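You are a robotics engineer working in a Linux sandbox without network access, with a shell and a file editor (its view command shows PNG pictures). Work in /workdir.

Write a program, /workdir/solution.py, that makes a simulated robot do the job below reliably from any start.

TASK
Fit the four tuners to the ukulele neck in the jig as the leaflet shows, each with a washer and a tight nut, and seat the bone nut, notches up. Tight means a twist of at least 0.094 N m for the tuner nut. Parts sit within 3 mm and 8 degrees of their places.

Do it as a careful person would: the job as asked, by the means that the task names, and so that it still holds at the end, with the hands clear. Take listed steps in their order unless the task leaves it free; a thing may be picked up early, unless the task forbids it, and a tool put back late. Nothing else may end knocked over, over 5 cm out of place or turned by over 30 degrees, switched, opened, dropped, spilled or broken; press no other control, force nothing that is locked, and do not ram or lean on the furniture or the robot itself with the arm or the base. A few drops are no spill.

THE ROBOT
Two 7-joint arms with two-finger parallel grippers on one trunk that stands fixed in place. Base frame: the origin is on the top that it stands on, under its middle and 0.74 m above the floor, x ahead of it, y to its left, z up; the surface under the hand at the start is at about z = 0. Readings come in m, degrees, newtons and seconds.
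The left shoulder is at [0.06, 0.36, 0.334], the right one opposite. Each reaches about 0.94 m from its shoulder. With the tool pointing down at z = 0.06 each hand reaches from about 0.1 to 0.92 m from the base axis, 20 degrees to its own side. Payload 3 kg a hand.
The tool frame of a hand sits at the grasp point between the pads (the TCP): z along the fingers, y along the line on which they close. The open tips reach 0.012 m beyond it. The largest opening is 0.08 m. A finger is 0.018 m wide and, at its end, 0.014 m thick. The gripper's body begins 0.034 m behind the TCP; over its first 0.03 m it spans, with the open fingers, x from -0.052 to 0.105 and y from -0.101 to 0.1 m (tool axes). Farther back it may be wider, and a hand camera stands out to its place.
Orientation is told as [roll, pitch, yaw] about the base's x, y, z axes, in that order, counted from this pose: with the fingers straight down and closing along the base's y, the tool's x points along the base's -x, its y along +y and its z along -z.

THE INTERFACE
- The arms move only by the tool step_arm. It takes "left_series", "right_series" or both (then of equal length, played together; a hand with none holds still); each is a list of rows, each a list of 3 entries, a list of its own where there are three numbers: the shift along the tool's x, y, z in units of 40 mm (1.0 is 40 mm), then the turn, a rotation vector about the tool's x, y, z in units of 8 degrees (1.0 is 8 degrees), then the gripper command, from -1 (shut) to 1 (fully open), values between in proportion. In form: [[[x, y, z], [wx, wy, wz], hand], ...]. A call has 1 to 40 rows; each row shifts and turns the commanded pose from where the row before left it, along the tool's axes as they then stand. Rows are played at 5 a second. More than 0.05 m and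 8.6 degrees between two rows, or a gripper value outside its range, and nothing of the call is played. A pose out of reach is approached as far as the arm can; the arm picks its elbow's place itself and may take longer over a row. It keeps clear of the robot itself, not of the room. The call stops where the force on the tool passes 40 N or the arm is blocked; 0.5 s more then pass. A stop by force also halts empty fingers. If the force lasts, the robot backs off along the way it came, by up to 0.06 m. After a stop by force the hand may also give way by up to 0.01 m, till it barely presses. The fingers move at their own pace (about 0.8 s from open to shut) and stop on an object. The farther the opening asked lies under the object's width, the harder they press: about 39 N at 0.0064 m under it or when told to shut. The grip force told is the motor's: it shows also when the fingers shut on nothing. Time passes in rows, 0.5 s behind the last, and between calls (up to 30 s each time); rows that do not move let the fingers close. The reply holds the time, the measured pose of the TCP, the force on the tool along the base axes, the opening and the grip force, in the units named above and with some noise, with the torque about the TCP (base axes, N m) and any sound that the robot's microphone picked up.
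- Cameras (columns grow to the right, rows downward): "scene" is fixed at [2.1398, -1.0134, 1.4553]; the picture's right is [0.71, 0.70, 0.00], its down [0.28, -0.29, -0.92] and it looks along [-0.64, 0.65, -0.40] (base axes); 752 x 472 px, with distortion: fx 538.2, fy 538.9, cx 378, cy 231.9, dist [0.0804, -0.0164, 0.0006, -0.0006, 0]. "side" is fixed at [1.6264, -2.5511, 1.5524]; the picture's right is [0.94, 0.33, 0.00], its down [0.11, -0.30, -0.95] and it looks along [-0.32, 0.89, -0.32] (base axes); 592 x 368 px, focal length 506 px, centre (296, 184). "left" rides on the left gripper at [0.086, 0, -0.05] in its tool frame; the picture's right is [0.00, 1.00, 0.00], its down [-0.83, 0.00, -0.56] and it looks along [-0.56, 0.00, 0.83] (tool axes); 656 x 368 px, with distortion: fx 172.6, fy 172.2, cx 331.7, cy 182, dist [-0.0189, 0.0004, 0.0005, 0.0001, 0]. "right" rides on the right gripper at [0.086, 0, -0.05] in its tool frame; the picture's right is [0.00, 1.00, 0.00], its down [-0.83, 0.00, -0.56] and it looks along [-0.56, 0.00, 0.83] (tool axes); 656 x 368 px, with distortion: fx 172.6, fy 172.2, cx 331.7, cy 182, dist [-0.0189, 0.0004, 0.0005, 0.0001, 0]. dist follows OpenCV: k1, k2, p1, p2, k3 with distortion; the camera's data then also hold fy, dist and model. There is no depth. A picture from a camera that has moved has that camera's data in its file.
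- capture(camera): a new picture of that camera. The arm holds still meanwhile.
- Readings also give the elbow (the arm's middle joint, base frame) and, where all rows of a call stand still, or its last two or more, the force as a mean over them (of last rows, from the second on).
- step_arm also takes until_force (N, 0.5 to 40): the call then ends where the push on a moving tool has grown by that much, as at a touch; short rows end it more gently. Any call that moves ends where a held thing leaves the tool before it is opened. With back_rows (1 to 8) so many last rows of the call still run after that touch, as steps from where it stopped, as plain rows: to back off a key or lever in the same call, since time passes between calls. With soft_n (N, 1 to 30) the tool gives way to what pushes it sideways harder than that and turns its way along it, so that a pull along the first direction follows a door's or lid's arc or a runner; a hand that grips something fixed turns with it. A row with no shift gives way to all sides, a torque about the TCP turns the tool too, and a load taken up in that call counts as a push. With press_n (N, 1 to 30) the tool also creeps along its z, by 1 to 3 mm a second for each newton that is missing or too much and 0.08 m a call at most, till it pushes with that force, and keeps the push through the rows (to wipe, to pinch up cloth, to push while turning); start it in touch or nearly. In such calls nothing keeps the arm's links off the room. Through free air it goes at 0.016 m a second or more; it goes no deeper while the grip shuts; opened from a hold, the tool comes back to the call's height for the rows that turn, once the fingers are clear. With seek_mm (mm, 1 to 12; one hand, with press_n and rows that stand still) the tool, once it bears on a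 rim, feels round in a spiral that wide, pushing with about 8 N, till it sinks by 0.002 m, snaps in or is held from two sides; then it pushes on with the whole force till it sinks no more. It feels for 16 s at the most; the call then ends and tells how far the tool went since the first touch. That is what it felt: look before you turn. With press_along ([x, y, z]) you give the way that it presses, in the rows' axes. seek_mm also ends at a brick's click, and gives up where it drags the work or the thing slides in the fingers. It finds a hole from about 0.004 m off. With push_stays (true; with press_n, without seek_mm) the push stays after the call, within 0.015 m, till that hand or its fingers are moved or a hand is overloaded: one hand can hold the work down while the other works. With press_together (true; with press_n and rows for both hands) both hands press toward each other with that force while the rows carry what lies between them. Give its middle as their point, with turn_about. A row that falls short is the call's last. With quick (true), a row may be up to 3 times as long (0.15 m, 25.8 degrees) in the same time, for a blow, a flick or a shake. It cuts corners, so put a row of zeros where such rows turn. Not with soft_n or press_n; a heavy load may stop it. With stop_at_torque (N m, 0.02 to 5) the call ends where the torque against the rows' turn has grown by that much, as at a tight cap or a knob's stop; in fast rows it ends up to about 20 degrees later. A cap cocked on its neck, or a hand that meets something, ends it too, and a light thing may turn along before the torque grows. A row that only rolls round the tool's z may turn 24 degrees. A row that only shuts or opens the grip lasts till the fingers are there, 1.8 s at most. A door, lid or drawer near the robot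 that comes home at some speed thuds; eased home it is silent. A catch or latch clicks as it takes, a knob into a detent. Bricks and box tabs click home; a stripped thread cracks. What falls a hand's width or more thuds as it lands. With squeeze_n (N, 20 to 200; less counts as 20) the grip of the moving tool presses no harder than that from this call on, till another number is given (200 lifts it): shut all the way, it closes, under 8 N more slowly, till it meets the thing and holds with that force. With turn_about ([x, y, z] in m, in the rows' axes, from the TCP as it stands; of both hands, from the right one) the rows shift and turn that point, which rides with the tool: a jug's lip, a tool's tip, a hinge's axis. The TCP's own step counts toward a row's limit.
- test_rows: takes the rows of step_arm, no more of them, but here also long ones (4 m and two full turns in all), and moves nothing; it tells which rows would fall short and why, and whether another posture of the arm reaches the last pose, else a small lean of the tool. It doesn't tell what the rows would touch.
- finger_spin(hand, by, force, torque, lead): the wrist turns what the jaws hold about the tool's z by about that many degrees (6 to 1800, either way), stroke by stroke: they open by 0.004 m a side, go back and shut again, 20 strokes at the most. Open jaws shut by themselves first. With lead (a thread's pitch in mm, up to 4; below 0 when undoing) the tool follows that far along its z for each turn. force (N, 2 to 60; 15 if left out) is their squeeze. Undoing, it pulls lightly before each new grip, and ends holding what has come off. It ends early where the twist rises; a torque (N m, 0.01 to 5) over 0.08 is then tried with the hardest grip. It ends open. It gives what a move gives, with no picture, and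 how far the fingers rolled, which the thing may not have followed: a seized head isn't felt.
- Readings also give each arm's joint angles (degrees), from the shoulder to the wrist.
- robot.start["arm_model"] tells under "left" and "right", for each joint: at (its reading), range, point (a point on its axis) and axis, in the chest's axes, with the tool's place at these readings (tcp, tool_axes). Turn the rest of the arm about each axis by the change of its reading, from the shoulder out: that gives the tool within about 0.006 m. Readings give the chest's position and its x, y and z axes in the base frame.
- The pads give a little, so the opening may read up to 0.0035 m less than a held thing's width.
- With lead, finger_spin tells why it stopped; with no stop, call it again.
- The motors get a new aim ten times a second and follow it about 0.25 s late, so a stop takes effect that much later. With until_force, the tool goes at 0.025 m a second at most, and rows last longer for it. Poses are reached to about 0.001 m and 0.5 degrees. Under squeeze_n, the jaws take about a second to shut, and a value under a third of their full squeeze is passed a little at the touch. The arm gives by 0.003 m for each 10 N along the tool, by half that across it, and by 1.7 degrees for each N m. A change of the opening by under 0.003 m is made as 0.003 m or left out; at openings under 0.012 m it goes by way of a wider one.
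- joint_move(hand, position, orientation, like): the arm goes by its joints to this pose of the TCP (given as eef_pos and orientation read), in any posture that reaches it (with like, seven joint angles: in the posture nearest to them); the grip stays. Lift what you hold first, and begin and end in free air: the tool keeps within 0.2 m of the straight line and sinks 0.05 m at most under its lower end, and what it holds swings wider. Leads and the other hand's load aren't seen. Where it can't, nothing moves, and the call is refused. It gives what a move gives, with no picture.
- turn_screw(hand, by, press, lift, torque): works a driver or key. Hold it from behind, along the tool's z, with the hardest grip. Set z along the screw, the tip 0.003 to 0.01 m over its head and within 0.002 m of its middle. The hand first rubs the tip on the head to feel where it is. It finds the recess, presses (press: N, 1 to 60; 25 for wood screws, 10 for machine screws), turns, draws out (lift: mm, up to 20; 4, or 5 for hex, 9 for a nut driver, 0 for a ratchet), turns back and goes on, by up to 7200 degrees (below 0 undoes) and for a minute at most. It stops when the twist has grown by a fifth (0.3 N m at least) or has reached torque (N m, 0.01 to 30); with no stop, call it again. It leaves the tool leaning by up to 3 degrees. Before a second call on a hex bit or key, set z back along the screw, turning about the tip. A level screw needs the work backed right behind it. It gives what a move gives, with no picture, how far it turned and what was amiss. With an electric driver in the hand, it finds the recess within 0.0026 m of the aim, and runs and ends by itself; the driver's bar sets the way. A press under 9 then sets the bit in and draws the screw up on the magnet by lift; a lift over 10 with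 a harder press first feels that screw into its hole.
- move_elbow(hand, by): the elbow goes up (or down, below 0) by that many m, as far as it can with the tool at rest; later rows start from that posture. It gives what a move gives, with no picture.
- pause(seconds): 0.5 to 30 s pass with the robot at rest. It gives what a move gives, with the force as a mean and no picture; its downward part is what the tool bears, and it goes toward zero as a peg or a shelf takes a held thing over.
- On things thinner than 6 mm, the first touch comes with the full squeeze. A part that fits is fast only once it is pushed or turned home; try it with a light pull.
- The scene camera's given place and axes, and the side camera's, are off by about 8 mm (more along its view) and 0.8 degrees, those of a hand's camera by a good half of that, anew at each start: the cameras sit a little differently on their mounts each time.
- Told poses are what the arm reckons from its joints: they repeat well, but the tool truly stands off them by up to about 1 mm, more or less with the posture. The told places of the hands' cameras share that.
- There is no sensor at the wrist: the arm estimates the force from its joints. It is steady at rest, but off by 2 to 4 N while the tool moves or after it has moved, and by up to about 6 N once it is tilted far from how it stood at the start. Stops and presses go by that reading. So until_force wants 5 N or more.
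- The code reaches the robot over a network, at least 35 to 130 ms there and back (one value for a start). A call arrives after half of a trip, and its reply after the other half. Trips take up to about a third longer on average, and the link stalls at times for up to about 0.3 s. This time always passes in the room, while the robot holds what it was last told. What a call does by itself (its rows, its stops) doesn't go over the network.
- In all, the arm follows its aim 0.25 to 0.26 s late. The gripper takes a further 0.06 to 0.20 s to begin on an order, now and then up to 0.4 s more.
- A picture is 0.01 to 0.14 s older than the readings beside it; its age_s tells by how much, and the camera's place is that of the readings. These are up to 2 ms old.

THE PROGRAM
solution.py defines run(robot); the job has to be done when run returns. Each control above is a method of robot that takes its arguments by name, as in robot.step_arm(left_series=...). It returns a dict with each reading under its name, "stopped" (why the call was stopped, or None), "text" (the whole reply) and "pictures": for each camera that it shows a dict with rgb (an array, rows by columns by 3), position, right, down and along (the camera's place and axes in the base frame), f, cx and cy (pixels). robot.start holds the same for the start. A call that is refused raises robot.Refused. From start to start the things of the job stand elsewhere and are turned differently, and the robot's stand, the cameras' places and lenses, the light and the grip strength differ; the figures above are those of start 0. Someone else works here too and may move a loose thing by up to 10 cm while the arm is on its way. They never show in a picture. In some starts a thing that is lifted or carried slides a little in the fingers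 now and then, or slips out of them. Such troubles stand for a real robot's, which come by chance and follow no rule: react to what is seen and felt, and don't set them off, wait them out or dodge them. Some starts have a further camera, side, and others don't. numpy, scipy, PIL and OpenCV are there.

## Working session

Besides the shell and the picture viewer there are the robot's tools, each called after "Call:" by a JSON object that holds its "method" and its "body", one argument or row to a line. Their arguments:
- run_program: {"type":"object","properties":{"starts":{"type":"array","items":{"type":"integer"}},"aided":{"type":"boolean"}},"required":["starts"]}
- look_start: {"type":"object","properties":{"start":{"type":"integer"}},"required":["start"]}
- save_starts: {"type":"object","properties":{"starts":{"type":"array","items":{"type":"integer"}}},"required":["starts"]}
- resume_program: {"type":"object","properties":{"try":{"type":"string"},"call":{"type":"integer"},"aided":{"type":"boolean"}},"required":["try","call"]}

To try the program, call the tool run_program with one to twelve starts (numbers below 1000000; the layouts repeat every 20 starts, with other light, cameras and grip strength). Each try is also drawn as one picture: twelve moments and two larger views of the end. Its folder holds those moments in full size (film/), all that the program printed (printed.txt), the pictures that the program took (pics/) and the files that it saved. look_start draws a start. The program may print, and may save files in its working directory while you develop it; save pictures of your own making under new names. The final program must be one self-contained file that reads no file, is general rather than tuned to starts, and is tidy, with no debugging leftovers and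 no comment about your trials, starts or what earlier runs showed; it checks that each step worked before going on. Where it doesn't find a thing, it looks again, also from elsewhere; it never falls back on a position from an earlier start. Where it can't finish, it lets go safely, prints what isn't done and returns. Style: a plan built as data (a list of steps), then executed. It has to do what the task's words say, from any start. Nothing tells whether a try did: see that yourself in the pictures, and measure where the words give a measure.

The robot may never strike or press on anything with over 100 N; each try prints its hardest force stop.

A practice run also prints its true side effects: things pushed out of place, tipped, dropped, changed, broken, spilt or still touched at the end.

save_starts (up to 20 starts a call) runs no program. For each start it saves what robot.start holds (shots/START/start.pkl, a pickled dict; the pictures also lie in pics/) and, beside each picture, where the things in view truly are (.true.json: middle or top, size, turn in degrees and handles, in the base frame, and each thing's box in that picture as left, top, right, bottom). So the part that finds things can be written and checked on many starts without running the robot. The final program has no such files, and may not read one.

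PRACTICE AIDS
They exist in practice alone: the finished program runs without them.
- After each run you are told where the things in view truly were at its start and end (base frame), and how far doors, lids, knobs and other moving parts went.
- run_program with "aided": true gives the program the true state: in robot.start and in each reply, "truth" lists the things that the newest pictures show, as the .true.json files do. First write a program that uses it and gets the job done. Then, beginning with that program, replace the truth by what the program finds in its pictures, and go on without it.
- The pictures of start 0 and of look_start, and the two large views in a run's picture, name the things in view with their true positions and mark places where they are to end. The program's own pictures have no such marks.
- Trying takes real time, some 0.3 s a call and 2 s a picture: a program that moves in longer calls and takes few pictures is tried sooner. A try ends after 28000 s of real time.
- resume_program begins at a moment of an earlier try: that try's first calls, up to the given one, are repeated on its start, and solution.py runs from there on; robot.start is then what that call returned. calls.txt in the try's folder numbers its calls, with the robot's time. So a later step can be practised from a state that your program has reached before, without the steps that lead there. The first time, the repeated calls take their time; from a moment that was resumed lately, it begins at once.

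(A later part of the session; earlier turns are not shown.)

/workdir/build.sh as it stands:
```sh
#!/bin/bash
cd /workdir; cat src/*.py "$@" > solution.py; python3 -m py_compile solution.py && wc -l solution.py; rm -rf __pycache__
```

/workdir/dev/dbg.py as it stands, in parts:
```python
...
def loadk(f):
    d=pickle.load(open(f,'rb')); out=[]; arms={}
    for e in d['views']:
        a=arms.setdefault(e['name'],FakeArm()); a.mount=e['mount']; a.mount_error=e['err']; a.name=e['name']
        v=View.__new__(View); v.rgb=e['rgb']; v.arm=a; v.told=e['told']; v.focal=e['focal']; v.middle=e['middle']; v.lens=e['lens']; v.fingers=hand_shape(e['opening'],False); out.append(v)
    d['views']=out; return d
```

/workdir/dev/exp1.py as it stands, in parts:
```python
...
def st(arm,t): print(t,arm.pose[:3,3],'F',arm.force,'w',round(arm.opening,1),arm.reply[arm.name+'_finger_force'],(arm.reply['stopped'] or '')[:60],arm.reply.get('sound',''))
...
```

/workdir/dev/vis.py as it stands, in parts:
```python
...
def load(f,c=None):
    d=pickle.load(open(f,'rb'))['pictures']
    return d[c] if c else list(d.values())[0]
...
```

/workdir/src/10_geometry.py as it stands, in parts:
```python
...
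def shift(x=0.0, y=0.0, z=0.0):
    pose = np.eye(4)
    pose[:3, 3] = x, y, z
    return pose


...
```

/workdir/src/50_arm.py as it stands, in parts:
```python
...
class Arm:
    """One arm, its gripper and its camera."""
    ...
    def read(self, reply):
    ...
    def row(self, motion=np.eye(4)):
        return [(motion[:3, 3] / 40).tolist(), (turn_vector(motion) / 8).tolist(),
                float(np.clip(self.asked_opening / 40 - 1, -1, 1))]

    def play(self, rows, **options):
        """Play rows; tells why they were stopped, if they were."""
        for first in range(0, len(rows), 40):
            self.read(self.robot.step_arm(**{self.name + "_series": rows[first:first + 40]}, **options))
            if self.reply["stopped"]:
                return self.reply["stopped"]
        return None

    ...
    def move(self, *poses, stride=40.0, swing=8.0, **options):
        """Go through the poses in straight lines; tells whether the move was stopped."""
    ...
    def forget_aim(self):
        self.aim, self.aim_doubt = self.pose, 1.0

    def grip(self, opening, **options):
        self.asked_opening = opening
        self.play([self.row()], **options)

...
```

```bash
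cd /workdir && cat src/10_geometry.py src/20_shapes.py
```

```text
"""Fit four tuners, washers, nuts and the bone nut to a ukulele neck in its jig.

Lengths are millimetres, angles are degrees and poses are 4x4 matrices in the base
frame. Parts are found by fitting their edges to pictures of the hand cameras.
"""
import itertools
from functools import cached_property

import cv2
import numpy as np
from scipy.spatial.transform import Rotation


class Trouble(Exception):
    """A step did not work."""


# ---------------------------------------------------------------- geometry

X, Y, Z = np.eye(3)
FINGERS_DOWN = np.diag([-1.0, 1.0, -1.0, 1.0])


def shift(x=0.0, y=0.0, z=0.0):
    pose = np.eye(4)
    pose[:3, 3] = x, y, z
    return pose


def turn(axis, degrees=1.0):
    """Rotation by the vector axis * degrees."""
    pose = np.eye(4)
    pose[:3, :3] = cv2.Rodrigues(np.radians(np.asarray(axis, float) * degrees))[0]
    return pose


def turn_vector(pose):
    return Rotation.from_matrix(pose[:3, :3]).as_rotvec(degrees=True)


def inverse(pose):
    return np.linalg.inv(pose)


def apply(pose, points):
    return np.asarray(points, float) @ pose[:3, :3].T + pose[:3, 3]


def about(point, motion):
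    """The motion, carried out about a point instead of the origin."""
    return shift(*point) @ motion @ shift(*-np.asarray(point, float))


def blend(start, end, share):
    pose = start @ turn(turn_vector(inverse(start) @ end), share)
    pose[:3, 3] = start[:3, 3] + share * (end[:3, 3] - start[:3, 3])
    return pose


def gap(first, second):
    """Distance and angle between two poses."""
    between = inverse(first) @ second
    return np.linalg.norm(between[:3, 3]), np.linalg.norm(turn_vector(between))


def unit(vectors):
    vectors = np.asarray(vectors, float)
    return vectors / (np.linalg.norm(vectors, axis=-1, keepdims=True) + 1e-12)


def wrap(degrees):
    return (degrees + 180) % 360 - 180


def bearing(vector):
    return np.degrees(np.arctan2(vector[1], vector[0]))


def level(degrees):
    """The horizontal unit vector with this bearing."""
    return turn(Z, degrees)[:3, 0]


def tilt(pose):
    """Angle between the pose's z and the vertical."""
    return np.degrees(np.arccos(np.clip(pose[2, 2], -1, 1)))


def tool_down(point, yaw):
    """Tool pose with the fingers straight down; the camera trails behind the yaw."""
    return shift(*point) @ turn(Z, yaw) @ FINGERS_DOWN


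def tool_yaw(pose):
    return bearing(pose[:3, 1]) - 90


# ---------------------------------------------------------------- shapes

class Solid:
    """A convex body between two outlines with equally many corners."""

    def __init__(self, bottom, top, smooth=False, rims=(1.0, 1.0), sides=1.0):
        bottom, top = np.asarray(bottom, float), np.asarray(top, float)
        count = len(bottom)
        self.corners = np.vstack([bottom, top])
        walls = np.cross(np.roll(bottom, -1, 0) - bottom, top - bottom)
        caps = [np.cross(rim[1] - rim[0], rim[2] - rim[1]) for rim in (bottom, top)]
        normals = unit(np.vstack([walls, caps]))
        anchors = np.vstack([bottom, bottom[:1], top[:1]])
        outward = np.sign(((anchors - self.corners.mean(0)) * normals).sum(1))
        self.normals = normals * outward[:, None]
        self.offsets = (anchors * self.normals).sum(1)
        self.edges = []  # start, end, the two faces' normals, outline only, weight
        for i in range(count):
            wall, before = self.normals[i], self.normals[i - 1]
            self.edges.append((bottom[i], top[i], wall, before, smooth, sides))
            for rim, cap, weight in zip((bottom, top), self.normals[count:], rims):
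                self.edges.append((rim[i], rim[(i + 1) % count], wall, cap, False, weight))


def ring(radius, z, count=20, x=0.0, y=0.0):
    angles = np.arange(count) * 2 * np.pi / count
    return np.c_[x + radius * np.cos(angles), y + radius * np.sin(angles), np.full(count, z)]


def outline(corners, z):
    return np.c_[corners, np.full(len(corners), z)]


def rectangle(xs, ys):
    return [(xs[0], ys[0]), (xs[1], ys[0]), (xs[1], ys[1]), (xs[0], ys[1])]


def mirrored(half):
    """A closed outline from its half at positive x."""
    return list(half) + [(-x, y) for x, y in half[::-1] if x]


def prism(corners, zs, **options):
    return Solid(outline(corners, zs[0]), outline(corners, zs[1]), **options)


def box(xs, ys, zs, **options):
    return prism(rectangle(xs, ys), zs, **options)


def cone(radii, zs, frame=np.eye(4), **options):
    ends = [apply(frame, ring(radius, z)) for radius, z in zip(radii, zs)]
    return Solid(*ends, smooth=True, **options)


def marks(points, facing=Z, closed=True, weight=1.0):
    """Edges drawn on a face."""
    points = np.asarray(points, float)
    pairs = zip(points, np.roll(points, -1, 0)) if closed else zip(points, points[1:])
    return [(start, end, facing, facing, False, weight) for start, end in pairs]


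class Shape:
    """Solids and marks, sampled along their edges."""

    def __init__(self, solids, drawn=(), spacing=1.5):
        self.solids = solids
        self.corners = np.vstack([solid.corners for solid in solids])
        self.centre = (self.corners.min(0) + self.corners.max(0)) / 2
        self.radius = np.linalg.norm(self.corners - self.centre, axis=1).max()
        self.normals = np.vstack([solid.normals for solid in solids])
        self.offsets = np.concatenate([solid.offsets for solid in solids])
        self.first_face = np.cumsum([0] + [len(solid.offsets) for solid in solids[:-1]])
        samples = []
        for start, end, *rest in [edge for solid in solids for edge in solid.edges] + list(drawn):
            count = max(1, round(np.linalg.norm(end - start) / spacing))
            samples += [(start + (end - start) * (i + 0.5) / count, unit(end - start), *rest)
                        for i in range(count)]
        columns = [np.array(column) for column in zip(*samples)]
        self.skeleton = np.vstack([columns[0], self.corners])
        (self.points, self.tangents, self.face_a, self.face_b, self.outline_only,
         self.weights) = (column[columns[-1] > 0] for column in columns)

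    def distance(self, points):
        """Distance of points from the body, below zero inside it."""
        heights = points @ self.normals.T - self.offsets
        return np.maximum.reduceat(heights, self.first_face, axis=1).min(1)

    def hides(self, points, eye, margin):
        """Whether the body, grown by a margin, stands between the eye and each point."""
        heights = points @ self.normals.T - self.offsets - margin
        rates = (eye - points) @ self.normals.T
        crossing = -heights / np.where(np.abs(rates) < 1e-9, 1e-9, rates)
        enter = np.maximum.reduceat(np.where(rates < 0, crossing, 0), self.first_face, axis=1)
        leave = np.minimum.reduceat(np.where(rates < 0, 1, crossing), self.first_face, axis=1)
        return (np.maximum(enter, 0) < np.minimum(leave, 1)).any(1)

    def in_sight(self, eye):
        """Which edge samples show from an eye in the shape's frame."""
        sight = eye - self.points
        front_a, front_b = (sight * self.face_a).sum(1) > 0, (sight * self.face_b).sum(1) > 0
        seen = np.flatnonzero(np.where(self.outline_only, front_a ^ front_b, front_a | front_b))
        return seen[~self.hides(self.points[seen], eye, -0.4)]


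def clearance(shape, pose, other, other_pose):
    """The gap between two placed shapes, below zero where they overlap."""
    between = inverse(other_pose) @ pose
    least = np.linalg.norm(apply(between, shape.centre) - other.centre) - shape.radius - other.radius
    if least > 20:
        return least
    least = 20.0
    for body, points in ((other, apply(between, shape.skeleton)),
                         (shape, apply(inverse(between), other.skeleton))):
        near = ((points > body.corners.min(0) - 20) & (points < body.corners.max(0) + 20)).all(1)
        if near.any():
            least = min(least, body.distance(points[near]).min())
    return least


# ---------------------------------------------------------------- the parts
# The jig's frame lies on the bench under its middle, with the neck's head towards -y.
# The neck's frame is the jig's when it is seated; the others' z is up when they are fitted.

MAT_TOP, PLATE_TOP, BLOCK_TOP, POCKET_FLOOR = 10.0, 22.0, 56.0, 48.0
HEAD_BOTTOM, HEAD_TOP, SLOT_FLOOR, FRETBOARD_TOP = 60.0, 72.0, 73.0, 79.0
POSTS = [(19.0, -173.0), (19.0, -127.0), (-19.0, -173.0), (-19.0, -127.0)]
PEGS = [(0.0, 258.0), (0.0, 304.0), (-46.0, 258.0), (-46.0, 304.0)]
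PEG_SHOULDER = 18.0
SLOT_Y = -88.0
BUSH_TOP, POST_TOP = 32.0, 43.0
WASHER_HEIGHT, NUT_HEIGHT, BONE_HEIGHT = 1.6, 6.5, 10.0
FINGERTIP = 12.4


def tuner_shape(side, spacing=1.5):
    """A tuner with its shaft along x, offset to the left (side 1) or right (side -1)."""
    knob = [(23, -6.5), (25, -9), (33, -9), (36.6, -5.5), (36.6, 5.5), (33, 9), (25, 9), (23, 6.5)]
    return Shape([
        box((-9.6, 9.6), (-9.6, 9.6), (0, 11.3), rims=(0.4, 1), sides=0.5),
        cone((3.85, 3.85), (11.3, BUSH_TOP), rims=(0, 0)),
        cone((3, 2.2), (BUSH_TOP, 37.3), rims=(0, 0)),
        cone((2.2, 3), (37.3, 42.2), rims=(0, 1)),
        cone((2.1, 2.1), (9.6, 23), shift(0, 5 * side, 6) @ turn(Y, 90), rims=(0, 0)),
        prism(np.add(knob, (0, 5 * side)), (3.2, 8.8), smooth=True)], spacing=spacing)


def jig_shape():
    drawn = []
    for x, y in POSTS:
        out = np.sign(x)
        rim = [(15.5, 1.5), (10.3, 1.5), (10.3, -10.3), (-10.3, -10.3), (-10.3, 10.3), (10.3, 10.3)]
        drawn += marks([(x + out * u, y + v, BLOCK_TOP) for u, v in rim], closed=False, weight=2)
    solids = [box((-60, 60), (-210, 210), (MAT_TOP, PLATE_TOP), rims=(0, 0.2), sides=0),
              box((-34.5, 34.5), (-198, -102), (PLATE_TOP, BLOCK_TOP), rims=(0, 0.7), sides=0)]
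    solids += [box(xs, (144, 184), (PLATE_TOP, 32), rims=(0, 0), sides=0)
               for xs in ((27, 37), (-37, -27))]
    return Shape(solids, drawn, spacing=2.5)


def neck_shape(spacing=2.5):
    def half_width(y):
        return 17.8 + 5.7 * (y + 85) / 295.5

    head = [(22.5, -206.5), (32.8, -196), (32.8, -110), (18, -94)]
    frets = -85 + 432 * (1 - 2 ** (-np.arange(20) / 12))
    drawn = marks(outline(head[::-1] + [(0, -201)] + [(-x, y) for x, y in head], HEAD_TOP), closed=False)
    for x, y in POSTS:
        drawn += marks(ring(4.25, HEAD_TOP, 16, x, y), weight=2)
    for fret in (5, 7, 10, 12, 15):
        drawn += marks(ring(2.6, FRETBOARD_TOP, 8, 0, frets[fret - 1:fret + 1].mean()))
    for y in np.r_[frets[1:] - 1, frets[1:] + 1]:
        drawn += marks([(side * (half_width(y) - 2), y, FRETBOARD_TOP + 0.3) for side in (-1, 1)],
                       closed=False, weight=0.3)
    unseen = dict(rims=(0, 0), sides=0)
    return Shape([
        prism(mirrored(head), (HEAD_BOTTOM, HEAD_TOP), **unseen),
        box((-18, 18), (-94, -91), (HEAD_BOTTOM, 76), rims=(0, 1), sides=0),
        prism(mirrored([(17.8, -85), (23.5, 210.5)]), (73, FRETBOARD_TOP), rims=(0, 1), sides=0),
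        Solid(outline(mirrored([(10, -94), (13, 178)]), 58),
              outline(mirrored([(17.8, -94), (22.8, 178)]), 73), **unseen),
        Solid(outline(rectangle((-13, 13), (152, 178)), PLATE_TOP),
              outline(rectangle((-20, 20), (145, 178)), 66), **unseen)], drawn, spacing)


def ring_part(solid, hole, height):
    return Shape([solid], marks(ring(hole, height)) + marks(ring(hole, 0), -Z), spacing=1.2)


def bone_shape():
    notches = []
    for y in (-13.9, -13.1, -4.9, -4.1, 4.1, 4.9, 13.1, 13.9):
        notches += marks([(-2, y, BONE_HEIGHT), (2, y, BONE_HEIGHT)], closed=False, weight=0.5)
    return Shape([box((-2.5, 2.5), (-18, 18), (0, BONE_HEIGHT))], notches, spacing=1.2)


def hand_shape(opening, body=True):
    """The fingers at this opening, with or without the rest of the hand, in the tool's frame."""
    solids = []
    for side in (-1, 1):
        def section(inner, outer, half, z):
            return outline(rectangle((-half, half), side * (opening / 2 + np.array([inner, outer]))), z)
        solids += [Solid(section(0, 14, 9, FINGERTIP), section(0, 14, 9, -6)),
                   Solid(section(7, 15, 10, -6), section(11, 26, 12, -21)),
                   Solid(section(11, 26, 12, -21), section(11, 26, 12, -36))]
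    if body:
        solids += [box((-32, 32), (-102, 102), (-160, -34)), box((-54, 108), (-20, 20), (-100, -41)),
                   prism(ring(62, 0, 8)[:, :2], (-280, -110))]
    return Shape(solids, spacing=4)


TUNERS = {side: tuner_shape(side) for side in (1, -1)}
JIG = jig_shape()
NECK = neck_shape()
WASHER = ring_part(cone((8.5, 8.5), (0, WASHER_HEIGHT), rims=(0.3, 1), sides=0), 4.15, WASHER_HEIGHT)
NUT = ring_part(Solid(ring(7.6, 0, 6), ring(7.6, NUT_HEIGHT, 6), sides=0.4), 3.9, NUT_HEIGHT)
BONE = bone_shape()
```

```bash
cd /workdir && cat src/30_vision.py src/50_arm.py
```

```text
# ---------------------------------------------------------------- pictures and edge fitting

class View:
    """A picture of a hand camera."""

    def __init__(self, picture, arm):
        self.rgb = picture["rgb"]
        self.arm = arm
        self.fingers = hand_shape(arm.opening, body=False)
        self.told = shift(*np.array(picture["position"]) * 1000)
        axes = np.stack([picture["right"], picture["down"], picture["along"]], 1)
        self.told[:3, :3] = Rotation.from_matrix(axes).as_matrix()
        self.focal = np.array([picture["f"], picture.get("fy", picture["f"])])
        self.middle = np.array([picture["cx"], picture["cy"]])
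        self.lens = np.array(picture.get("dist", np.zeros(5)), float)

    @property
    def camera(self):
        return self.told @ self.arm.mount_error

    @property
    def eye(self):
        return self.camera[:3, 3]

    @property
    def tool(self):
        return self.told @ inverse(self.arm.mount)

    @cached_property
    def shades(self):
        """Logarithmic colours, in which an edge is as strong in shadow as in light."""
        return np.log(self.rgb.astype(np.float32) + 25)

    @cached_property
    def directions(self):
        """Edge direction as a doubled-angle vector whose length saturates with contrast."""
        smooth = cv2.GaussianBlur(self.shades, (0, 0), 0.6)
        du, dv = (cv2.Sobel(smooth, -1, *order, scale=1 / 8) for order in ((1, 0), (0, 1)))
        field = np.dstack([(du * du - dv * dv).sum(2), 2 * (du * dv).sum(2)])
        return field / ((du * du + dv * dv).sum(2, keepdims=True) + 0.07 ** 2)

    def project(self, points):
        local = apply(inverse(self.camera), points)
        depth = np.maximum(local[..., 2], 1.0)
        u, v = local[..., 0] / depth, local[..., 1] / depth
        k1, k2, p1, p2, k3 = self.lens
        r2 = np.minimum(u * u + v * v, 9)
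        radial = 1 + r2 * (k1 + r2 * (k2 + r2 * k3))
        return self.middle + self.focal * np.stack([u * radial + 2 * p1 * u * v + p2 * (r2 + 2 * u * u),
                                                    v * radial + p1 * (r2 + 2 * v * v) + 2 * p2 * u * v], -1)

    def slopes(self, points):
        """Pixels moved per millimetre along each base axis."""
        here = self.project(points)
        return np.stack([(self.project(points + 0.1 * axis) - here) * 10 for axis in np.eye(3)], -1)

    def sample(self, image, pixels):
        pixels = pixels.astype(np.float32)
        return cv2.remap(image, pixels[..., 0], pixels[..., 1], cv2.INTER_LINEAR,
                         borderMode=cv2.BORDER_REPLICATE)

    def shows(self, points, hidden_by=()):
        """Whether points lie in the picture and are covered by neither the hand nor other things."""
        pixels = self.project(points)
        local, eye = apply(inverse(self.tool), points), apply(inverse(self.tool), self.eye)
        seen = ((pixels > 3) & (pixels < np.array(self.rgb.shape[1::-1]) - 4)).all(1)
        seen &= local[:, 2] - eye[2] > 0.26 * np.abs(eye[0] - local[:, 0])
        seen &= ~self.fingers.hides(local, eye, 0.5)
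        for shape, pose in hidden_by:
            seen &= ~shape.hides(apply(inverse(pose), points), apply(inverse(pose), self.eye), -0.3)
        return seen

    def edges(self, shape, pose, hidden_by=()):
        """The shape's visible edge samples: points, pixels, normals, slopes across, weights."""
        seen = shape.in_sight(apply(inverse(pose), self.eye))
        seen = seen[self.shows(apply(pose, shape.points[seen]), hidden_by)]
        points = apply(pose, shape.points[seen])
        slopes = self.slopes(points)
        along = np.einsum("nij,nj->ni", slopes, shape.tangents[seen] @ pose[:3, :3].T)
        normals = unit(along[:, ::-1] * (-1, 1))
        weights = shape.weights[seen] * np.minimum(1, np.linalg.norm(along, axis=1))
        return points, self.project(points), normals, np.einsum("ni,nij->nj", normals, slopes), weights

    def nearest_edges(self, pixels, normals, reach):
        """Offset along each normal to the likeliest edge, and how distinct that edge is."""
        if not len(pixels):
            return np.zeros(0), np.zeros(0)
        half = int(5 * max(1, reach)) + 1
        steps = np.arange(-half, half + 1) / 2
        lines = pixels[:, None] + steps[:, None] * normals[:, None]
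        along = normals[:, None, ::-1] * (-1, 1)
        profile = sum(self.sample(self.shades, lines + k * along) for k in (-1, 0, 1)) / 3
        contrast, steps = np.linalg.norm(profile[:, 2:] - profile[:, :-2], axis=2), steps[1:-1]
        rows = np.arange(len(pixels))
        best = (contrast * np.exp(-0.5 * (steps / (1.5 * reach)) ** 2)).argmax(1)
        for _ in range(2):
            around = np.clip(best[:, None] + (-1, 0, 1), 0, len(steps) - 1)
            best = around[rows, contrast[rows[:, None], around].argmax(1)]
        peak = contrast[rows, best]
        crest = np.maximum(contrast - 0.5 * peak[:, None], 0) * (np.abs(steps - steps[best, None]) <= 1.5)
        return crest @ steps / (crest.sum(1) + 1e-9), peak ** 2 / (peak ** 2 + 0.08 ** 2)


def doubled(normals):
    u, v = normals[..., 0], normals[..., 1]
    return np.stack([u * u - v * v, 2 * u * v], -1)


def match(shape, pose, views, hidden_by=()):
    """How well the pictures show the shape's edges at this pose, from about 0 to 1."""
    total, weight = 0.0, 3.0
    for view in views:
        _, pixels, normals, _, weights = view.edges(shape, pose, hidden_by)
        if len(pixels):
            found = view.sample(view.directions, pixels[None])[0]
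            total += (found * doubled(normals)).sum(1) @ weights
            weight += weights.sum()
    return total / weight


def robust_step(rows, offsets, weights, reach, slack, so_far):
    """Least squares that discounts stray edges and keeps within the slack of the first guess."""
    rows, step = rows * slack, np.zeros(len(slack))
    prior = so_far / np.maximum(slack, 1e-9)
    for _ in range(5):
        trust = 4 * weights / (1 + ((offsets - rows @ step) / (0.7 * reach)) ** 2) ** 2
        step = np.linalg.solve(rows.T @ (trust[:, None] * rows) + np.eye(len(slack)),
                               rows.T @ (trust * offsets) - prior)
    return step * slack


def motion_rows(frame, points, slopes):
    """Pixels moved by shifts along and turns about a frame's axes."""
    local = slopes @ frame[:3, :3]
    return np.c_[local, np.radians(np.cross(apply(inverse(frame), points), local))]


def small_motion(step):
    return shift(*step[:3]) @ turn(step[3:])


COARSE, FINE = (4, 3, 2, 1.5, 1, 1, 0.7, 0.7), (1.5, 1, 1, 0.7, 0.7)
FREE, FLAT, SLIDING = (2, 2, 2, 5, 5, 5), (2, 2, 0, 0, 0, 5), (1, 1, 0, 0, 0, 0)


def fit(shape, pose, views, slack=FREE, reaches=FINE, hidden_by=(), pivot=None):
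    """Refine a pose; slack is its doubt along and about the shape's axes."""
    slack, so_far = np.array(slack, float), np.zeros(6)
    pivot = shape.centre if pivot is None else pivot
    for reach in reaches:
        terms = []
        for view in views:
            points, pixels, normals, slopes, weights = view.edges(shape, pose, hidden_by)
            offsets, distinct = view.nearest_edges(pixels, normals, reach)
            terms.append((motion_rows(pose @ shift(*pivot), points, slopes), offsets, weights * distinct))
        step = robust_step(*map(np.concatenate, zip(*terms)), reach, slack, so_far)
        pose, so_far = pose @ about(pivot, small_motion(step)), so_far + step
    return pose


def fit_mount(arm, jig, views, reaches, hidden_by=()):
    """Refine the camera's place on the hand together with the jig's place on the bench."""
    slack, so_far = np.array([5, 5, 5, 0.6, 0.6, 0.6, 5, 5, 0, 0, 0, 1]), np.zeros(12)
    for reach in reaches:
        terms = []
        for view in views:
            points, pixels, normals, slopes, weights = view.edges(JIG, jig, hidden_by)
            offsets, distinct = view.nearest_edges(pixels, normals, reach)
            rows = np.c_[-motion_rows(view.camera, points, slopes), motion_rows(jig, points, slopes)]
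            terms.append((rows, offsets, weights * distinct))
        step = robust_step(*map(np.concatenate, zip(*terms)), reach, slack, so_far)
        arm.mount_error = arm.mount_error @ small_motion(step[:6])
        jig, so_far = jig @ small_motion(step[6:]), so_far + step
    return jig


# ---------------------------------------------------------------- an arm

class Arm:
    """One arm, its gripper and its camera."""

    def __init__(self, robot, name):
        self.robot, self.name = robot, name
        self.side = 1 if name == "left" else -1
        self.shoulder = np.array(robot.start["arm_model"][name]["point"][0]) * 1000
        self.read(robot.start)
        self.aim, self.aim_doubt, self.asked_opening = self.pose, 0.3, self.opening
        self.mount, self.mount_error = np.eye(4), np.eye(4)
        self.mount = inverse(self.pose) @ View(robot.start["pictures"][name], self).told

    def read(self, reply):
        self.reply = reply
        self.pose = shift(*np.array(reply[self.name + "_eef_pos"]) * 1000)
        angles = reply[self.name + "_orientation"]
        self.pose[:3, :3] = Rotation.from_euler("xyz", angles, degrees=True).as_matrix()
        self.pose = self.pose @ FINGERS_DOWN
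        self.opening = reply[self.name + "_width"] * 1000
        self.force = np.array(reply[self.name + "_contact_force"])

    def row(self, motion=np.eye(4)):
        return [(motion[:3, 3] / 40).tolist(), (turn_vector(motion) / 8).tolist(),
                float(np.clip(self.asked_opening / 40 - 1, -1, 1))]

    def play(self, rows, **options):
        """Play rows; tells why they were stopped, if they were."""
        for first in range(0, len(rows), 40):
            self.read(self.robot.step_arm(**{self.name + "_series": rows[first:first + 40]}, **options))
            if self.reply["stopped"]:
                return self.reply["stopped"]
        return None

    def rows_through(self, poses, stride=40.0, swing=8.0):
        rows, last = [], self.aim
        for pose in poses:
            distance, angle = gap(last, pose)
            count = int(max(1, np.ceil(distance / stride), np.ceil(angle / swing)))
            way = [blend(last, pose, i / count) for i in range(count + 1)]
            rows += [self.row(inverse(start) @ end) for start, end in zip(way, way[1:])]
            last = pose
        return rows

    def move(self, *poses, stride=40.0, swing=8.0, **options):
        """Go through the poses in straight lines; tells whether the move was stopped."""
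        stopped = self.play(self.rows_through(poses, stride, swing) + [self.row()] * 2, **options)
        self.aim = poses[-1]
        distance, angle = gap(self.aim, self.pose)
        if stopped or distance > 1.5 or angle > 1:
            self.forget_aim()
        else:  # readings scatter about the commanded pose, so they are averaged
            self.aim_doubt += 0.03
            share = self.aim_doubt / (self.aim_doubt + 1)
            self.aim, self.aim_doubt = blend(self.aim, self.pose, share), share
        return bool(stopped)

    def forget_aim(self):
        self.aim, self.aim_doubt = self.pose, 1.0

    def grip(self, opening, **options):
        self.asked_opening = opening
        self.play([self.row()], **options)

    def look(self):
        return View(self.robot.capture(camera=self.name)["pictures"][self.name], self)

    def viewpoint(self, target, yaw, height, behind=30.0, aside=0.0):
        """The tool pose that has the camera above and a little behind a target."""
        eye = target + height * Z - behind * level(yaw) + aside * level(yaw + 90)
        return tool_down(eye, yaw) @ shift(*-self.mount[:3, 3])

    def wrist(self, pose):
        """The last joint's angle at a pose, within half a turn of the middle of its range."""
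        return wrap(self.side * (tool_yaw(pose) - bearing(pose[:3, 3] - self.shoulder)) + 45) - 45

    def sweep(self, start, end):
        """Poses from start to end that turn the wrist the way that its range allows."""
        whole = (self.side * (self.wrist(end) - self.wrist(start))
                 + wrap(bearing(end[:3, 3] - self.shoulder) - bearing(start[:3, 3] - self.shoulder)))
        unturned = about(end[:3, 3], turn(Z, -whole)) @ end
        count = int(max(1, np.ceil(abs(whole) / 24), np.ceil(gap(start, end)[0] / 80)))
        way = [blend(start, unturned, i / count) for i in range(1, count + 1)]
        return [about(pose[:3, 3], turn(Z, whole * (i + 1) / count)) @ pose for i, pose in enumerate(way)]
```

```bash
cd /workdir && cat dev/dbg.py dev/exp1.py dev/exp1r.py; ls runs/009_start6 runs/009_start6/film
```

```text
# ---- development only
import pickle, time as _time
np.set_printoptions(precision=2, suppress=True, linewidth=160)
def desc(T): return f"{T[:3,3].round(2)} yaw {bearing(T[:3,0]):.1f} tilt {tilt(T):.1f}"
def keep(name, views, **extra):
    pickle.dump(dict(views=[dict(rgb=v.rgb,told=v.told,focal=v.focal,middle=v.middle,lens=v.lens,opening=2*abs(v.fingers.solids[0].corners[0,1]),mount=v.arm.mount,err=v.arm.mount_error,name=v.arm.name) for v in views],**extra),open(name+'.pkl','wb'))
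def crop(v, items, centre, w=48, k=4, h=None):
    h=h or w; u0,v0=np.round(v.project(np.array(centre,float))).astype(int); u0=int(np.clip(u0,0,655)); v0=int(np.clip(v0,0,367))
    im=cv2.copyMakeBorder(v.rgb,400,400,400,400,0)[v0+400-h:v0+400+h,u0+400-w:u0+400+w]
    im=cv2.resize(im,None,fx=k,fy=k,interpolation=cv2.INTER_CUBIC)
    for n,it in enumerate(items):
        for q in (v.edges(*it)[1]-[u0-w,v0-h]+.5)*k-.5:
            cv2.circle(im,tuple(np.round(q*16).astype(int)),14,[(255,0,255),(0,255,255),(255,255,0)][n%3],-1,cv2.LINE_AA,4)
    return im[::-1,::-1]
def tile(ims,n):
    h=max(i.shape[0] for i in ims); w=max(i.shape[1] for i in ims)
    ims=[cv2.copyMakeBorder(np.ascontiguousarray(i),0,h-i.shape[0],0,w-i.shape[1],0) for i in ims]
    ims+= [np.zeros_like(ims[0])]*(-len(ims)%n)
    return np.vstack([np.hstack(ims[i:i+n]) for i in range(0,len(ims),n)])
def save(f,im): cv2.imwrite(f,np.ascontiguousarray(im[:,:,::-1] if im.ndim==3 else im))
class FakeArm: pass
def loadk(f):
    d=pickle.load(open(f,'rb')); out=[]; arms={}
    for e in d['views']:
        a=arms.setdefault(e['name'],FakeArm()); a.mount=e['mount']; a.mount_error=e['err']; a.name=e['name']
        v=View.__new__(View); v.rgb=e['rgb']; v.arm=a; v.told=e['told']; v.focal=e['focal']; v.middle=e['middle']; v.lens=e['lens']; v.fingers=hand_shape(e['opening'],False); out.append(v)
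    d['views']=out; return d
def go(arm,pose,height=None,**k):
    way=[]; last=arm.aim
    if height:
        a=shift(0,0,max(0,height-last[2,3]))@last; b=shift(0,0,max(0,height-pose[2,3]))@pose
        way=[a]+arm.sweep(a,b)+[pose]
    else: way=arm.sweep(last,pose)
    if arm.move(*way,**k): print('STOP',arm.reply['stopped'])
def calib(arm,jig):
    V=[]
    for yaw,y,h in ((-80*arm.side*-1,-150,100),(0,-150,100),(-90*arm.side,-150,100),(-180*arm.side,-150,100),(-180*arm.side,0,170),(0,60,170)):
        go(arm,arm.viewpoint(apply(jig,(0,y,56)),yaw,h)); V.append(arm.look())
        if len(V)==1: arm.mount=inverse(arm.pose)@V[0].told
    jig=fit_mount(arm,jig,V,(10,8,6,4,3,2,1.5,1,1,.7,.7))
    print(arm.name,'cal',arm.mount_error[:3,3],turn_vector(arm.mount_error),desc(jig),match(JIG,jig,V))
    keep('cal_'+arm.name,V,jig=jig)
    return jig
def st(arm,t): print(t,arm.pose[:3,3],'F',arm.force,'w',round(arm.opening,1),arm.reply[arm.name+'_finger_force'],(arm.reply['stopped'] or '')[:60],arm.reply.get('sound',''))
def seat(i):
    x,y=POSTS[i]; return shift(x,y,POCKET_FLOOR)@turn(Z,0 if x>0 else 180)
def run(robot):
    L,R=Arm(robot,'left'),Arm(robot,'right')
    truth=robot.start['truth']
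    jig=shift(*[t['centre'][:2] for t in truth if 'jig' in t['name']][0]); jig[:3,3]*=1000
    go(L,tool_down((450,560,300),0))
    jig=calib(R,jig)
    free=[0,1,2,3]; ims=[]
    for n,t in enumerate([t for t in truth if t['name']=='ukulele tuner']):
        c=np.array(t['centre'])*1000; V=[]
        for yaw,aside in ((0,40),(0,-40),(120,0)):
            go(R,R.viewpoint(c,yaw,120,40,aside),130); V.append(R.look())
        H=[]
        for side in (1,-1):
            for dy in (90,-90):
                T=shift(*c)@turn(Z,t['yaw']+dy)@shift(-13.5,-2.25*side,-21.5)
                T=fit(TUNERS[side],T,V,FREE,COARSE); H.append((match(TUNERS[side],T,V),side,T))
        H.sort(key=lambda h:-h[0]); s,side,T=H[0]; S=TUNERS[side]
        print('tuner',np.round([h[0] for h in H],2),side,desc(T),t['yaw'])
        T=tool_down(T[:3,3],bearing(T[:3,0]))@FINGERS_DOWN; T[2,3]=round(T[2,3]/10)*10
        for rel in (180,160,200,140,220):
            G=T@tool_down((0,0,27),rel)
            if -195<R.wrist(G)<105: break
        go(R,R.viewpoint(apply(T,(10,0,10)),tool_yaw(G),105,35),130); v=R.look()
        T=fit(S,T,[v],FLAT); print('  ',desc(T))
        G=T@tool_down((0,0,27),rel)
        R.asked_opening=24; go(R,G@shift(0,0,-35)); R.move(G,stride=10); st(R,'  at'); R.grip(0); st(R,'  grip')
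        held=inverse(R.pose)@T
        i=[i for i in free if np.sign(POSTS[i][0])==side][0]; free.remove(i)
        goal=jig@seat(i)
        go(R,shift(0,0,30)@goal@inverse(held),140); v=R.look()
        Th=fit(S,v.tool@held,[v],(1,1,.2,.5,.5,5)); j2=fit(JIG,jig,[v],SLIDING,hidden_by=[(S,Th)])
        h2=inverse(v.tool)@Th; print('   held',desc(FINGERS_DOWN@held),'->',desc(FINGERS_DOWN@h2),round(match(S,Th,[v]),2),'jig',(j2-jig)[:3,3])
        ims.append(crop(v,[(S,Th),(JIG,j2,[(S,Th)])],apply(Th,(10,0,0)),64,4))
        goal=j2@seat(i)@inverse(h2)
        R.move(shift(0,0,12)@goal,stride=10); print('   err',(R.pose-goal)[:3,3])
        R.move(shift(0,0,-4)@goal,stride=2,until_force=6); st(R,'  down'); print('   err',(R.pose-goal)[:3,3])
        R.grip(20); R.move(R.aim@shift(0,0,-50),stride=15)
    V=[]
    for yaw in (0,90,180):
        go(R,R.viewpoint(apply(jig,(0,-150,70)),yaw,110,40),130); V.append(R.look())
    for i in range(4):
        S=TUNERS[int(np.sign(POSTS[i][0]))]
        T=fit(S,jig@seat(i),V,FREE,hidden_by=[(JIG,jig)]); print('seated',desc(inverse(jig)@T),round(match(S,T,V,[(JIG,jig)]),2))
    ims+=[crop(v,[],apply(jig,(0,-150,65)),85,3) for v in V[:2]]
    save('dbg.png',tile(ims,3)); keep('seated',V,jig=jig)
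runs/009_start6:
cal_right.pkl
calls.txt
dbg.png
film
film.png
pics
printed.txt
seated.pkl
solution.py

runs/009_start6/film:
00_0s.png
01_12s.png
02_24s.png
03_41s.png
04_53s.png
05_65s.png
06_82s.png
07_94s.png
08_107s.png
09_128s.png
10_143s.png
11_158s.png
```

View /workdir/runs/009_start6/dbg.png

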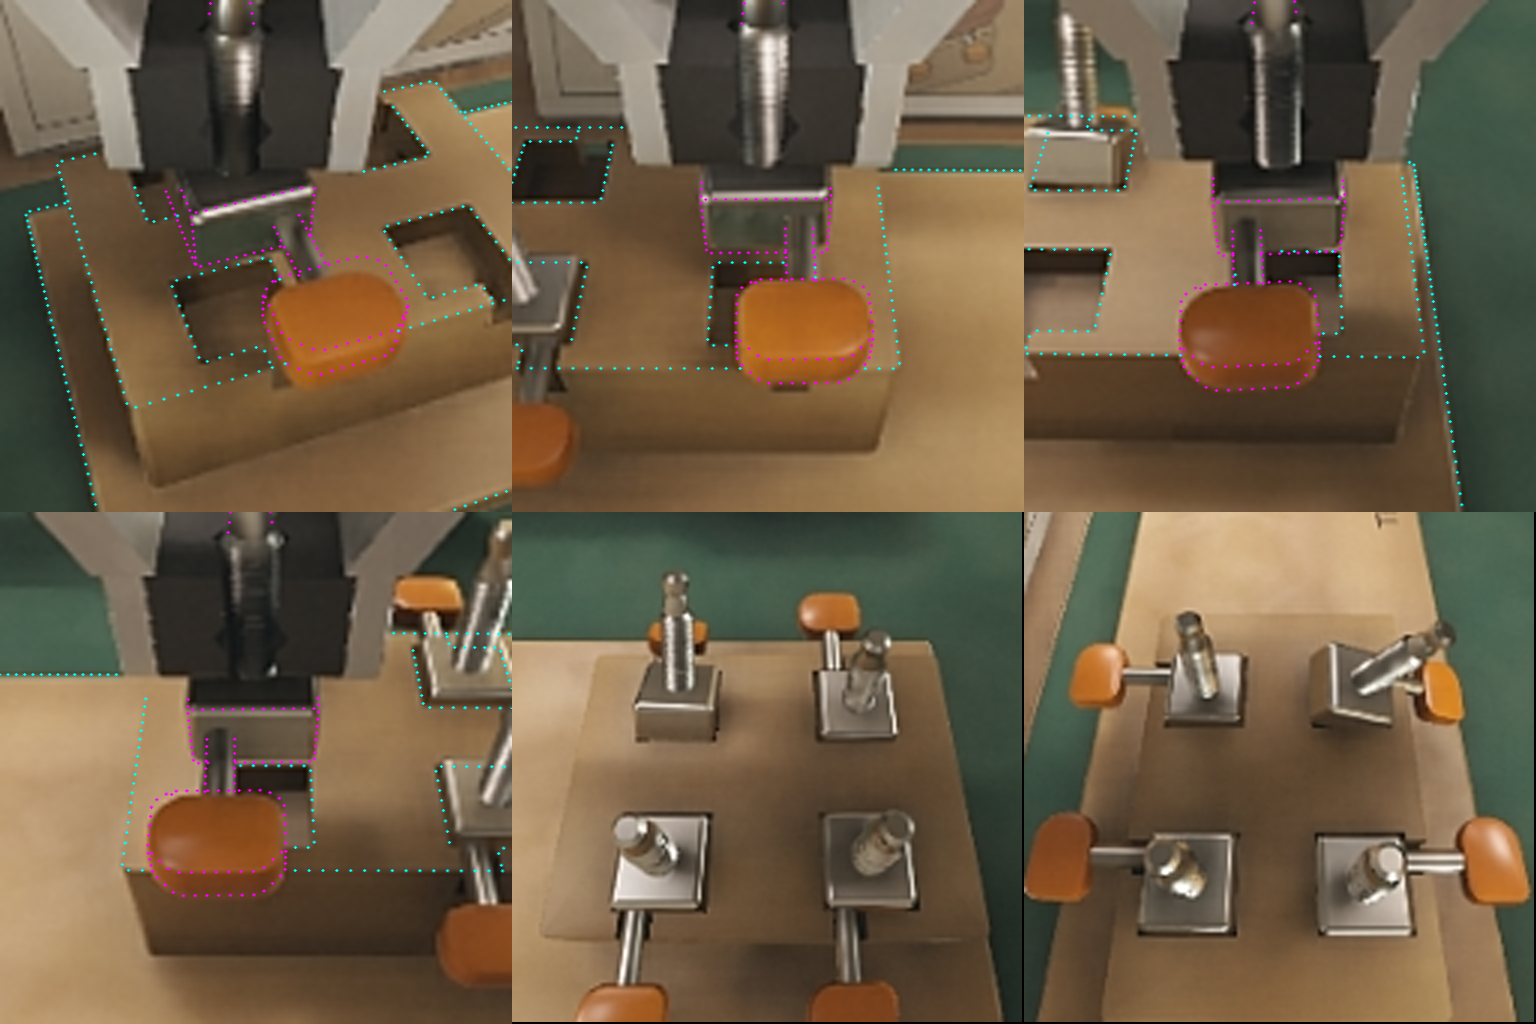

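```bash
cd /workdir && cat runs/009_start6/printed.txt | cut -c1-220; cat runs/009_start6/calls.txt | cut -c1-130 | head -60
```

```text
right cal [-1.87  2.84 -2.02] [-0.04 -0.17 -0.17] [374.56  60.63   0.  ] yaw -0.2 tilt 0.0 0.8275823164325423
tuner [0.65 0.38 0.15 0.15] 1 [ 548.56 -235.31    9.56] yaw 38.4 tilt 0.8 129.0
   [ 548.16 -235.7    10.  ] yaw 38.6 tilt 0.0
  at [ 547.9 -235.1   36.9] F [0.7 1.  1.9] w 24.4 0.1  
  grip [ 547.9 -235.    37. ] F [0.8 1.  2.2] w 6.9 38.6  
   held [ -0.06   0.65 -27.  ] yaw -160.2 tilt 0.2 -> [  0.1    0.16 -27.05] yaw -161.1 tilt 0.2 0.28 jig [0.12 0.17 0.  ]
   err [-0.22  0.19 12.45]
  down [ 393.8 -112.1   82. ] F [-0.6 -0.6  3.4] w 6.9 38.8 stopped in row 5 (right hand): the force on the tool changed 
   err [ 0.38 -0.01  6.95]
tuner [0.62 0.27 0.18 0.13] 1 [ 481.74 -205.02    9.79] yaw 161.6 tilt 1.2 -107.0
   [ 481.9  -204.26   10.  ] yaw 162.3 tilt 0.0
  at [ 481.4 -203.6   37.6] F [-1.7  0.3  2.7] w 23.8 0.1  
  grip [ 481.4 -203.7   37.6] F [-1.8  0.3  2.9] w 6.6 39.4  
   held [  0.64  -0.43 -27.6 ] yaw -179.9 tilt 0.1 -> [  0.44  -0.4  -27.77] yaw -179.3 tilt 0.2 0.49 jig [ 0.04 -0.14  0.  ]
   err [-0.18  0.17 11.53]
  down [393.7 -66.9  83.5] F [0.2 0.3 1.8] w 6.6 39.3 stopped in row 4 (right hand): the force on the tool changed 
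   err [-0.08  0.07  7.73]
tuner [0.51 0.25 0.1  0.09] -1 [ 473.72 -330.88   -0.71] yaw -72.0 tilt 0.9 -162.0
   [ 473.81 -330.81    0.  ] yaw -72.1 tilt 0.0
  at [ 473.1 -331.3   27.1] F [-1.3  1.   1.3] w 23.7 0.0  
  grip [ 473.1 -331.3   27.2] F [-1.3  1.   1.4] w 6.9 38.4  
   held [  0.24  -0.78 -27.2 ] yaw 180.0 tilt 0.1 -> [ -1.14  -0.08 -27.22] yaw -176.5 tilt 0.4 0.48 jig [0.15 0.06 0.  ]
   err [ 0.06 -0.12 11.98]
  down [ 356.  -112.6   74.9] F [-0.7  0.1  2.6] w 6.9 38.8 stopped in row 8 (right hand): the force on the tool changed 
   err [-0.34 -0.52 -0.32]
tuner [0.62 0.33 0.16 0.16] -1 [ 337.93 -293.78    9.58] yaw 147.3 tilt 0.7 58.0
   [ 337.93 -293.92   10.  ] yaw 147.3 tilt 0.0
  at [ 338.1 -293.8   37.3] F [ 1.2 -0.3  2.1] w 23.8 0.1  
  grip [ 338.1 -293.7   37.2] F [1.1 0.  2.1] w 6.9 38.9  
   held [ -0.03  -0.28 -27.2 ] yaw -179.9 tilt 0.0 -> [  0.4   -0.19 -27.09] yaw -178.7 tilt 0.5 0.5 jig [-0.06 -0.23  0.  ]
   err [-0.46  0.09 12.21]
  down [355.  -66.6  75.2] F [-0.4 -0.7  1.7] w 6.9 38.7 stopped in row 9 (right hand): the force on the tool changed 
   err [ 0.04 -0.31  0.11]
seated [  19.01 -173.58   47.45] yaw -0.7 tilt 0.5 0.55
seated [  18.05 -127.07   47.96] yaw -1.3 tilt 1.1 0.2
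seated [ -18.99 -173.1    47.68] yaw 179.5 tilt 0.7 0.6
seated [ -19.56 -127.08   47.4 ] yaw 180.0 tilt 0.7 0.56
1 1.8 s step_arm
2 5.2 s step_arm
3 5.3 s capture
4 8.7 s step_arm
5 8.8 s capture
6 12.2 s step_arm
7 12.3 s capture
8 15.7 s step_arm
9 15.8 s capture
10 18.0 s step_arm
11 18.0 s capture
12 23.9 s step_arm
13 23.9 s capture
14 27.7 s step_arm
15 27.8 s capture
16 30.0 s step_arm
17 30.1 s capture
18 35.1 s step_arm
19 35.1 s capture
20 39.4 s step_arm
21 39.5 s capture
22 40.9 s step_arm
23 42.7 s step_arm
24 43.9 s step_arm
25 46.8 s step_arm
26 46.9 s capture
27 48.4 s step_arm
28 49.9 s step_arm
29 50.9 s step_arm
30 52.7 s step_arm
31 58.3 s step_arm
32 58.4 s capture
33 60.2 s step_arm
34 60.3 s capture
35 65.3 s step_arm
36 65.4 s capture
37 70.8 s step_arm
38 70.8 s capture
39 72.2 s step_arm
40 74.0 s step_arm
41 75.2 s step_arm
42 82.4 s step_arm
43 82.5 s capture
44 84.0 s step_arm
45 85.3 s step_arm
46 86.3 s step_arm
47 88.1 s step_arm
48 94.3 s step_arm
49 94.4 s capture
50 96.2 s step_arm
51 96.3 s capture
52 101.3 s step_arm
53 101.4 s capture
54 103.6 s step_arm
55 103.7 s capture
56 105.1 s step_arm
57 106.9 s step_arm
58 108.0 s step_arm
59 113.2 s step_arm
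60 113.3 s capture
```

View /workdir/runs/009_start6/film.png

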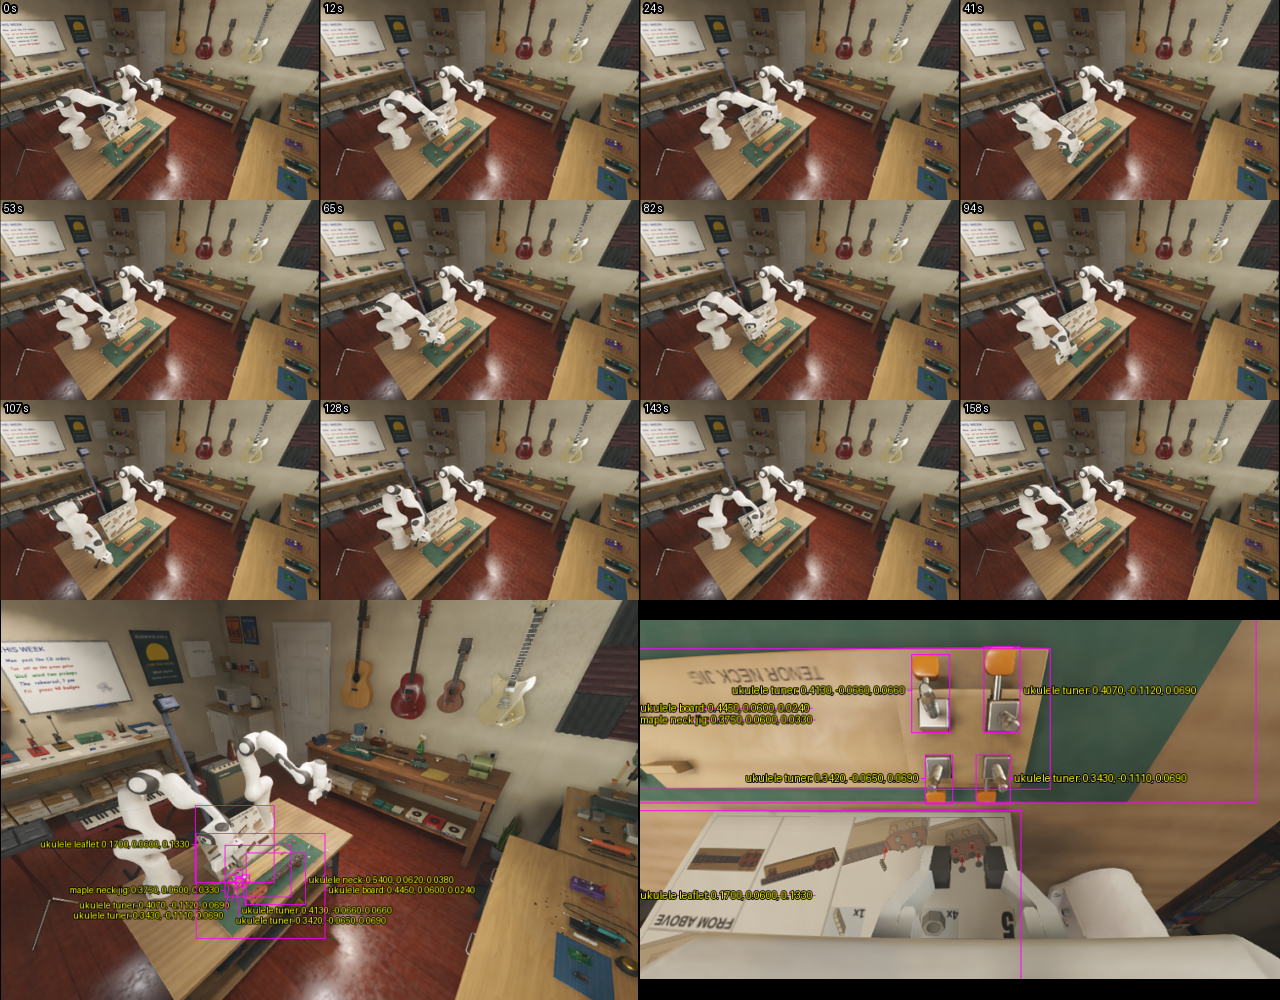

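```bash
cd /workdir && cat >> dev/exp1.py <<'EOF'
def stash(name,L,R,**kw):
    pickle.dump(dict(arms=[{k:v for k,v in a.__dict__.items() if k not in('robot','reply')} for a in (L,R)],**kw),open(name+'.pkl','wb'))
def unstash(robot,f):
    d=pickle.load(open(f,'rb')); A=[]
    for e in d['arms']:
        a=Arm.__new__(Arm); a.__dict__.update(e); a.robot=robot; A.append(a)
    return A[0],A[1],d
EOF
cat > dev/exp2r.py <<'EOF'
def run(robot):
    print([k for k in robot.start if not k.startswith(('left','right'))])
    d=loadk('/workdir/runs/009_start6/cal_right.pkl'); jig=d['jig']
    R=Arm.__new__(Arm); R.robot=robot; R.name='right'; R.side=-1; R.shoulder=np.array([60,-360,334.]); R.read(robot.start); R.forget_aim(); R.asked_opening=0
    R.mount=d['views'][0].arm.mount; R.mount_error=d['views'][0].arm.mount_error
    st(R,'start')
    R.move(shift(0,0,-12)@R.aim,stride=2,until_force=6); st(R,'down')
    t=R.reply['time_s']
    R.play([R.row()]*2,press_n=8,seek_mm=3); st(R,'seek'); print(R.reply['time_s']-t,R.reply['text'][:900]); R.forget_aim()
    R.grip(20); st(R,'open'); R.move(R.aim@shift(0,0,-50),stride=15)
EOF
./build.sh dev/dbg.py dev/exp1.py dev/exp2r.py
```

```text
643 solution.py
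```

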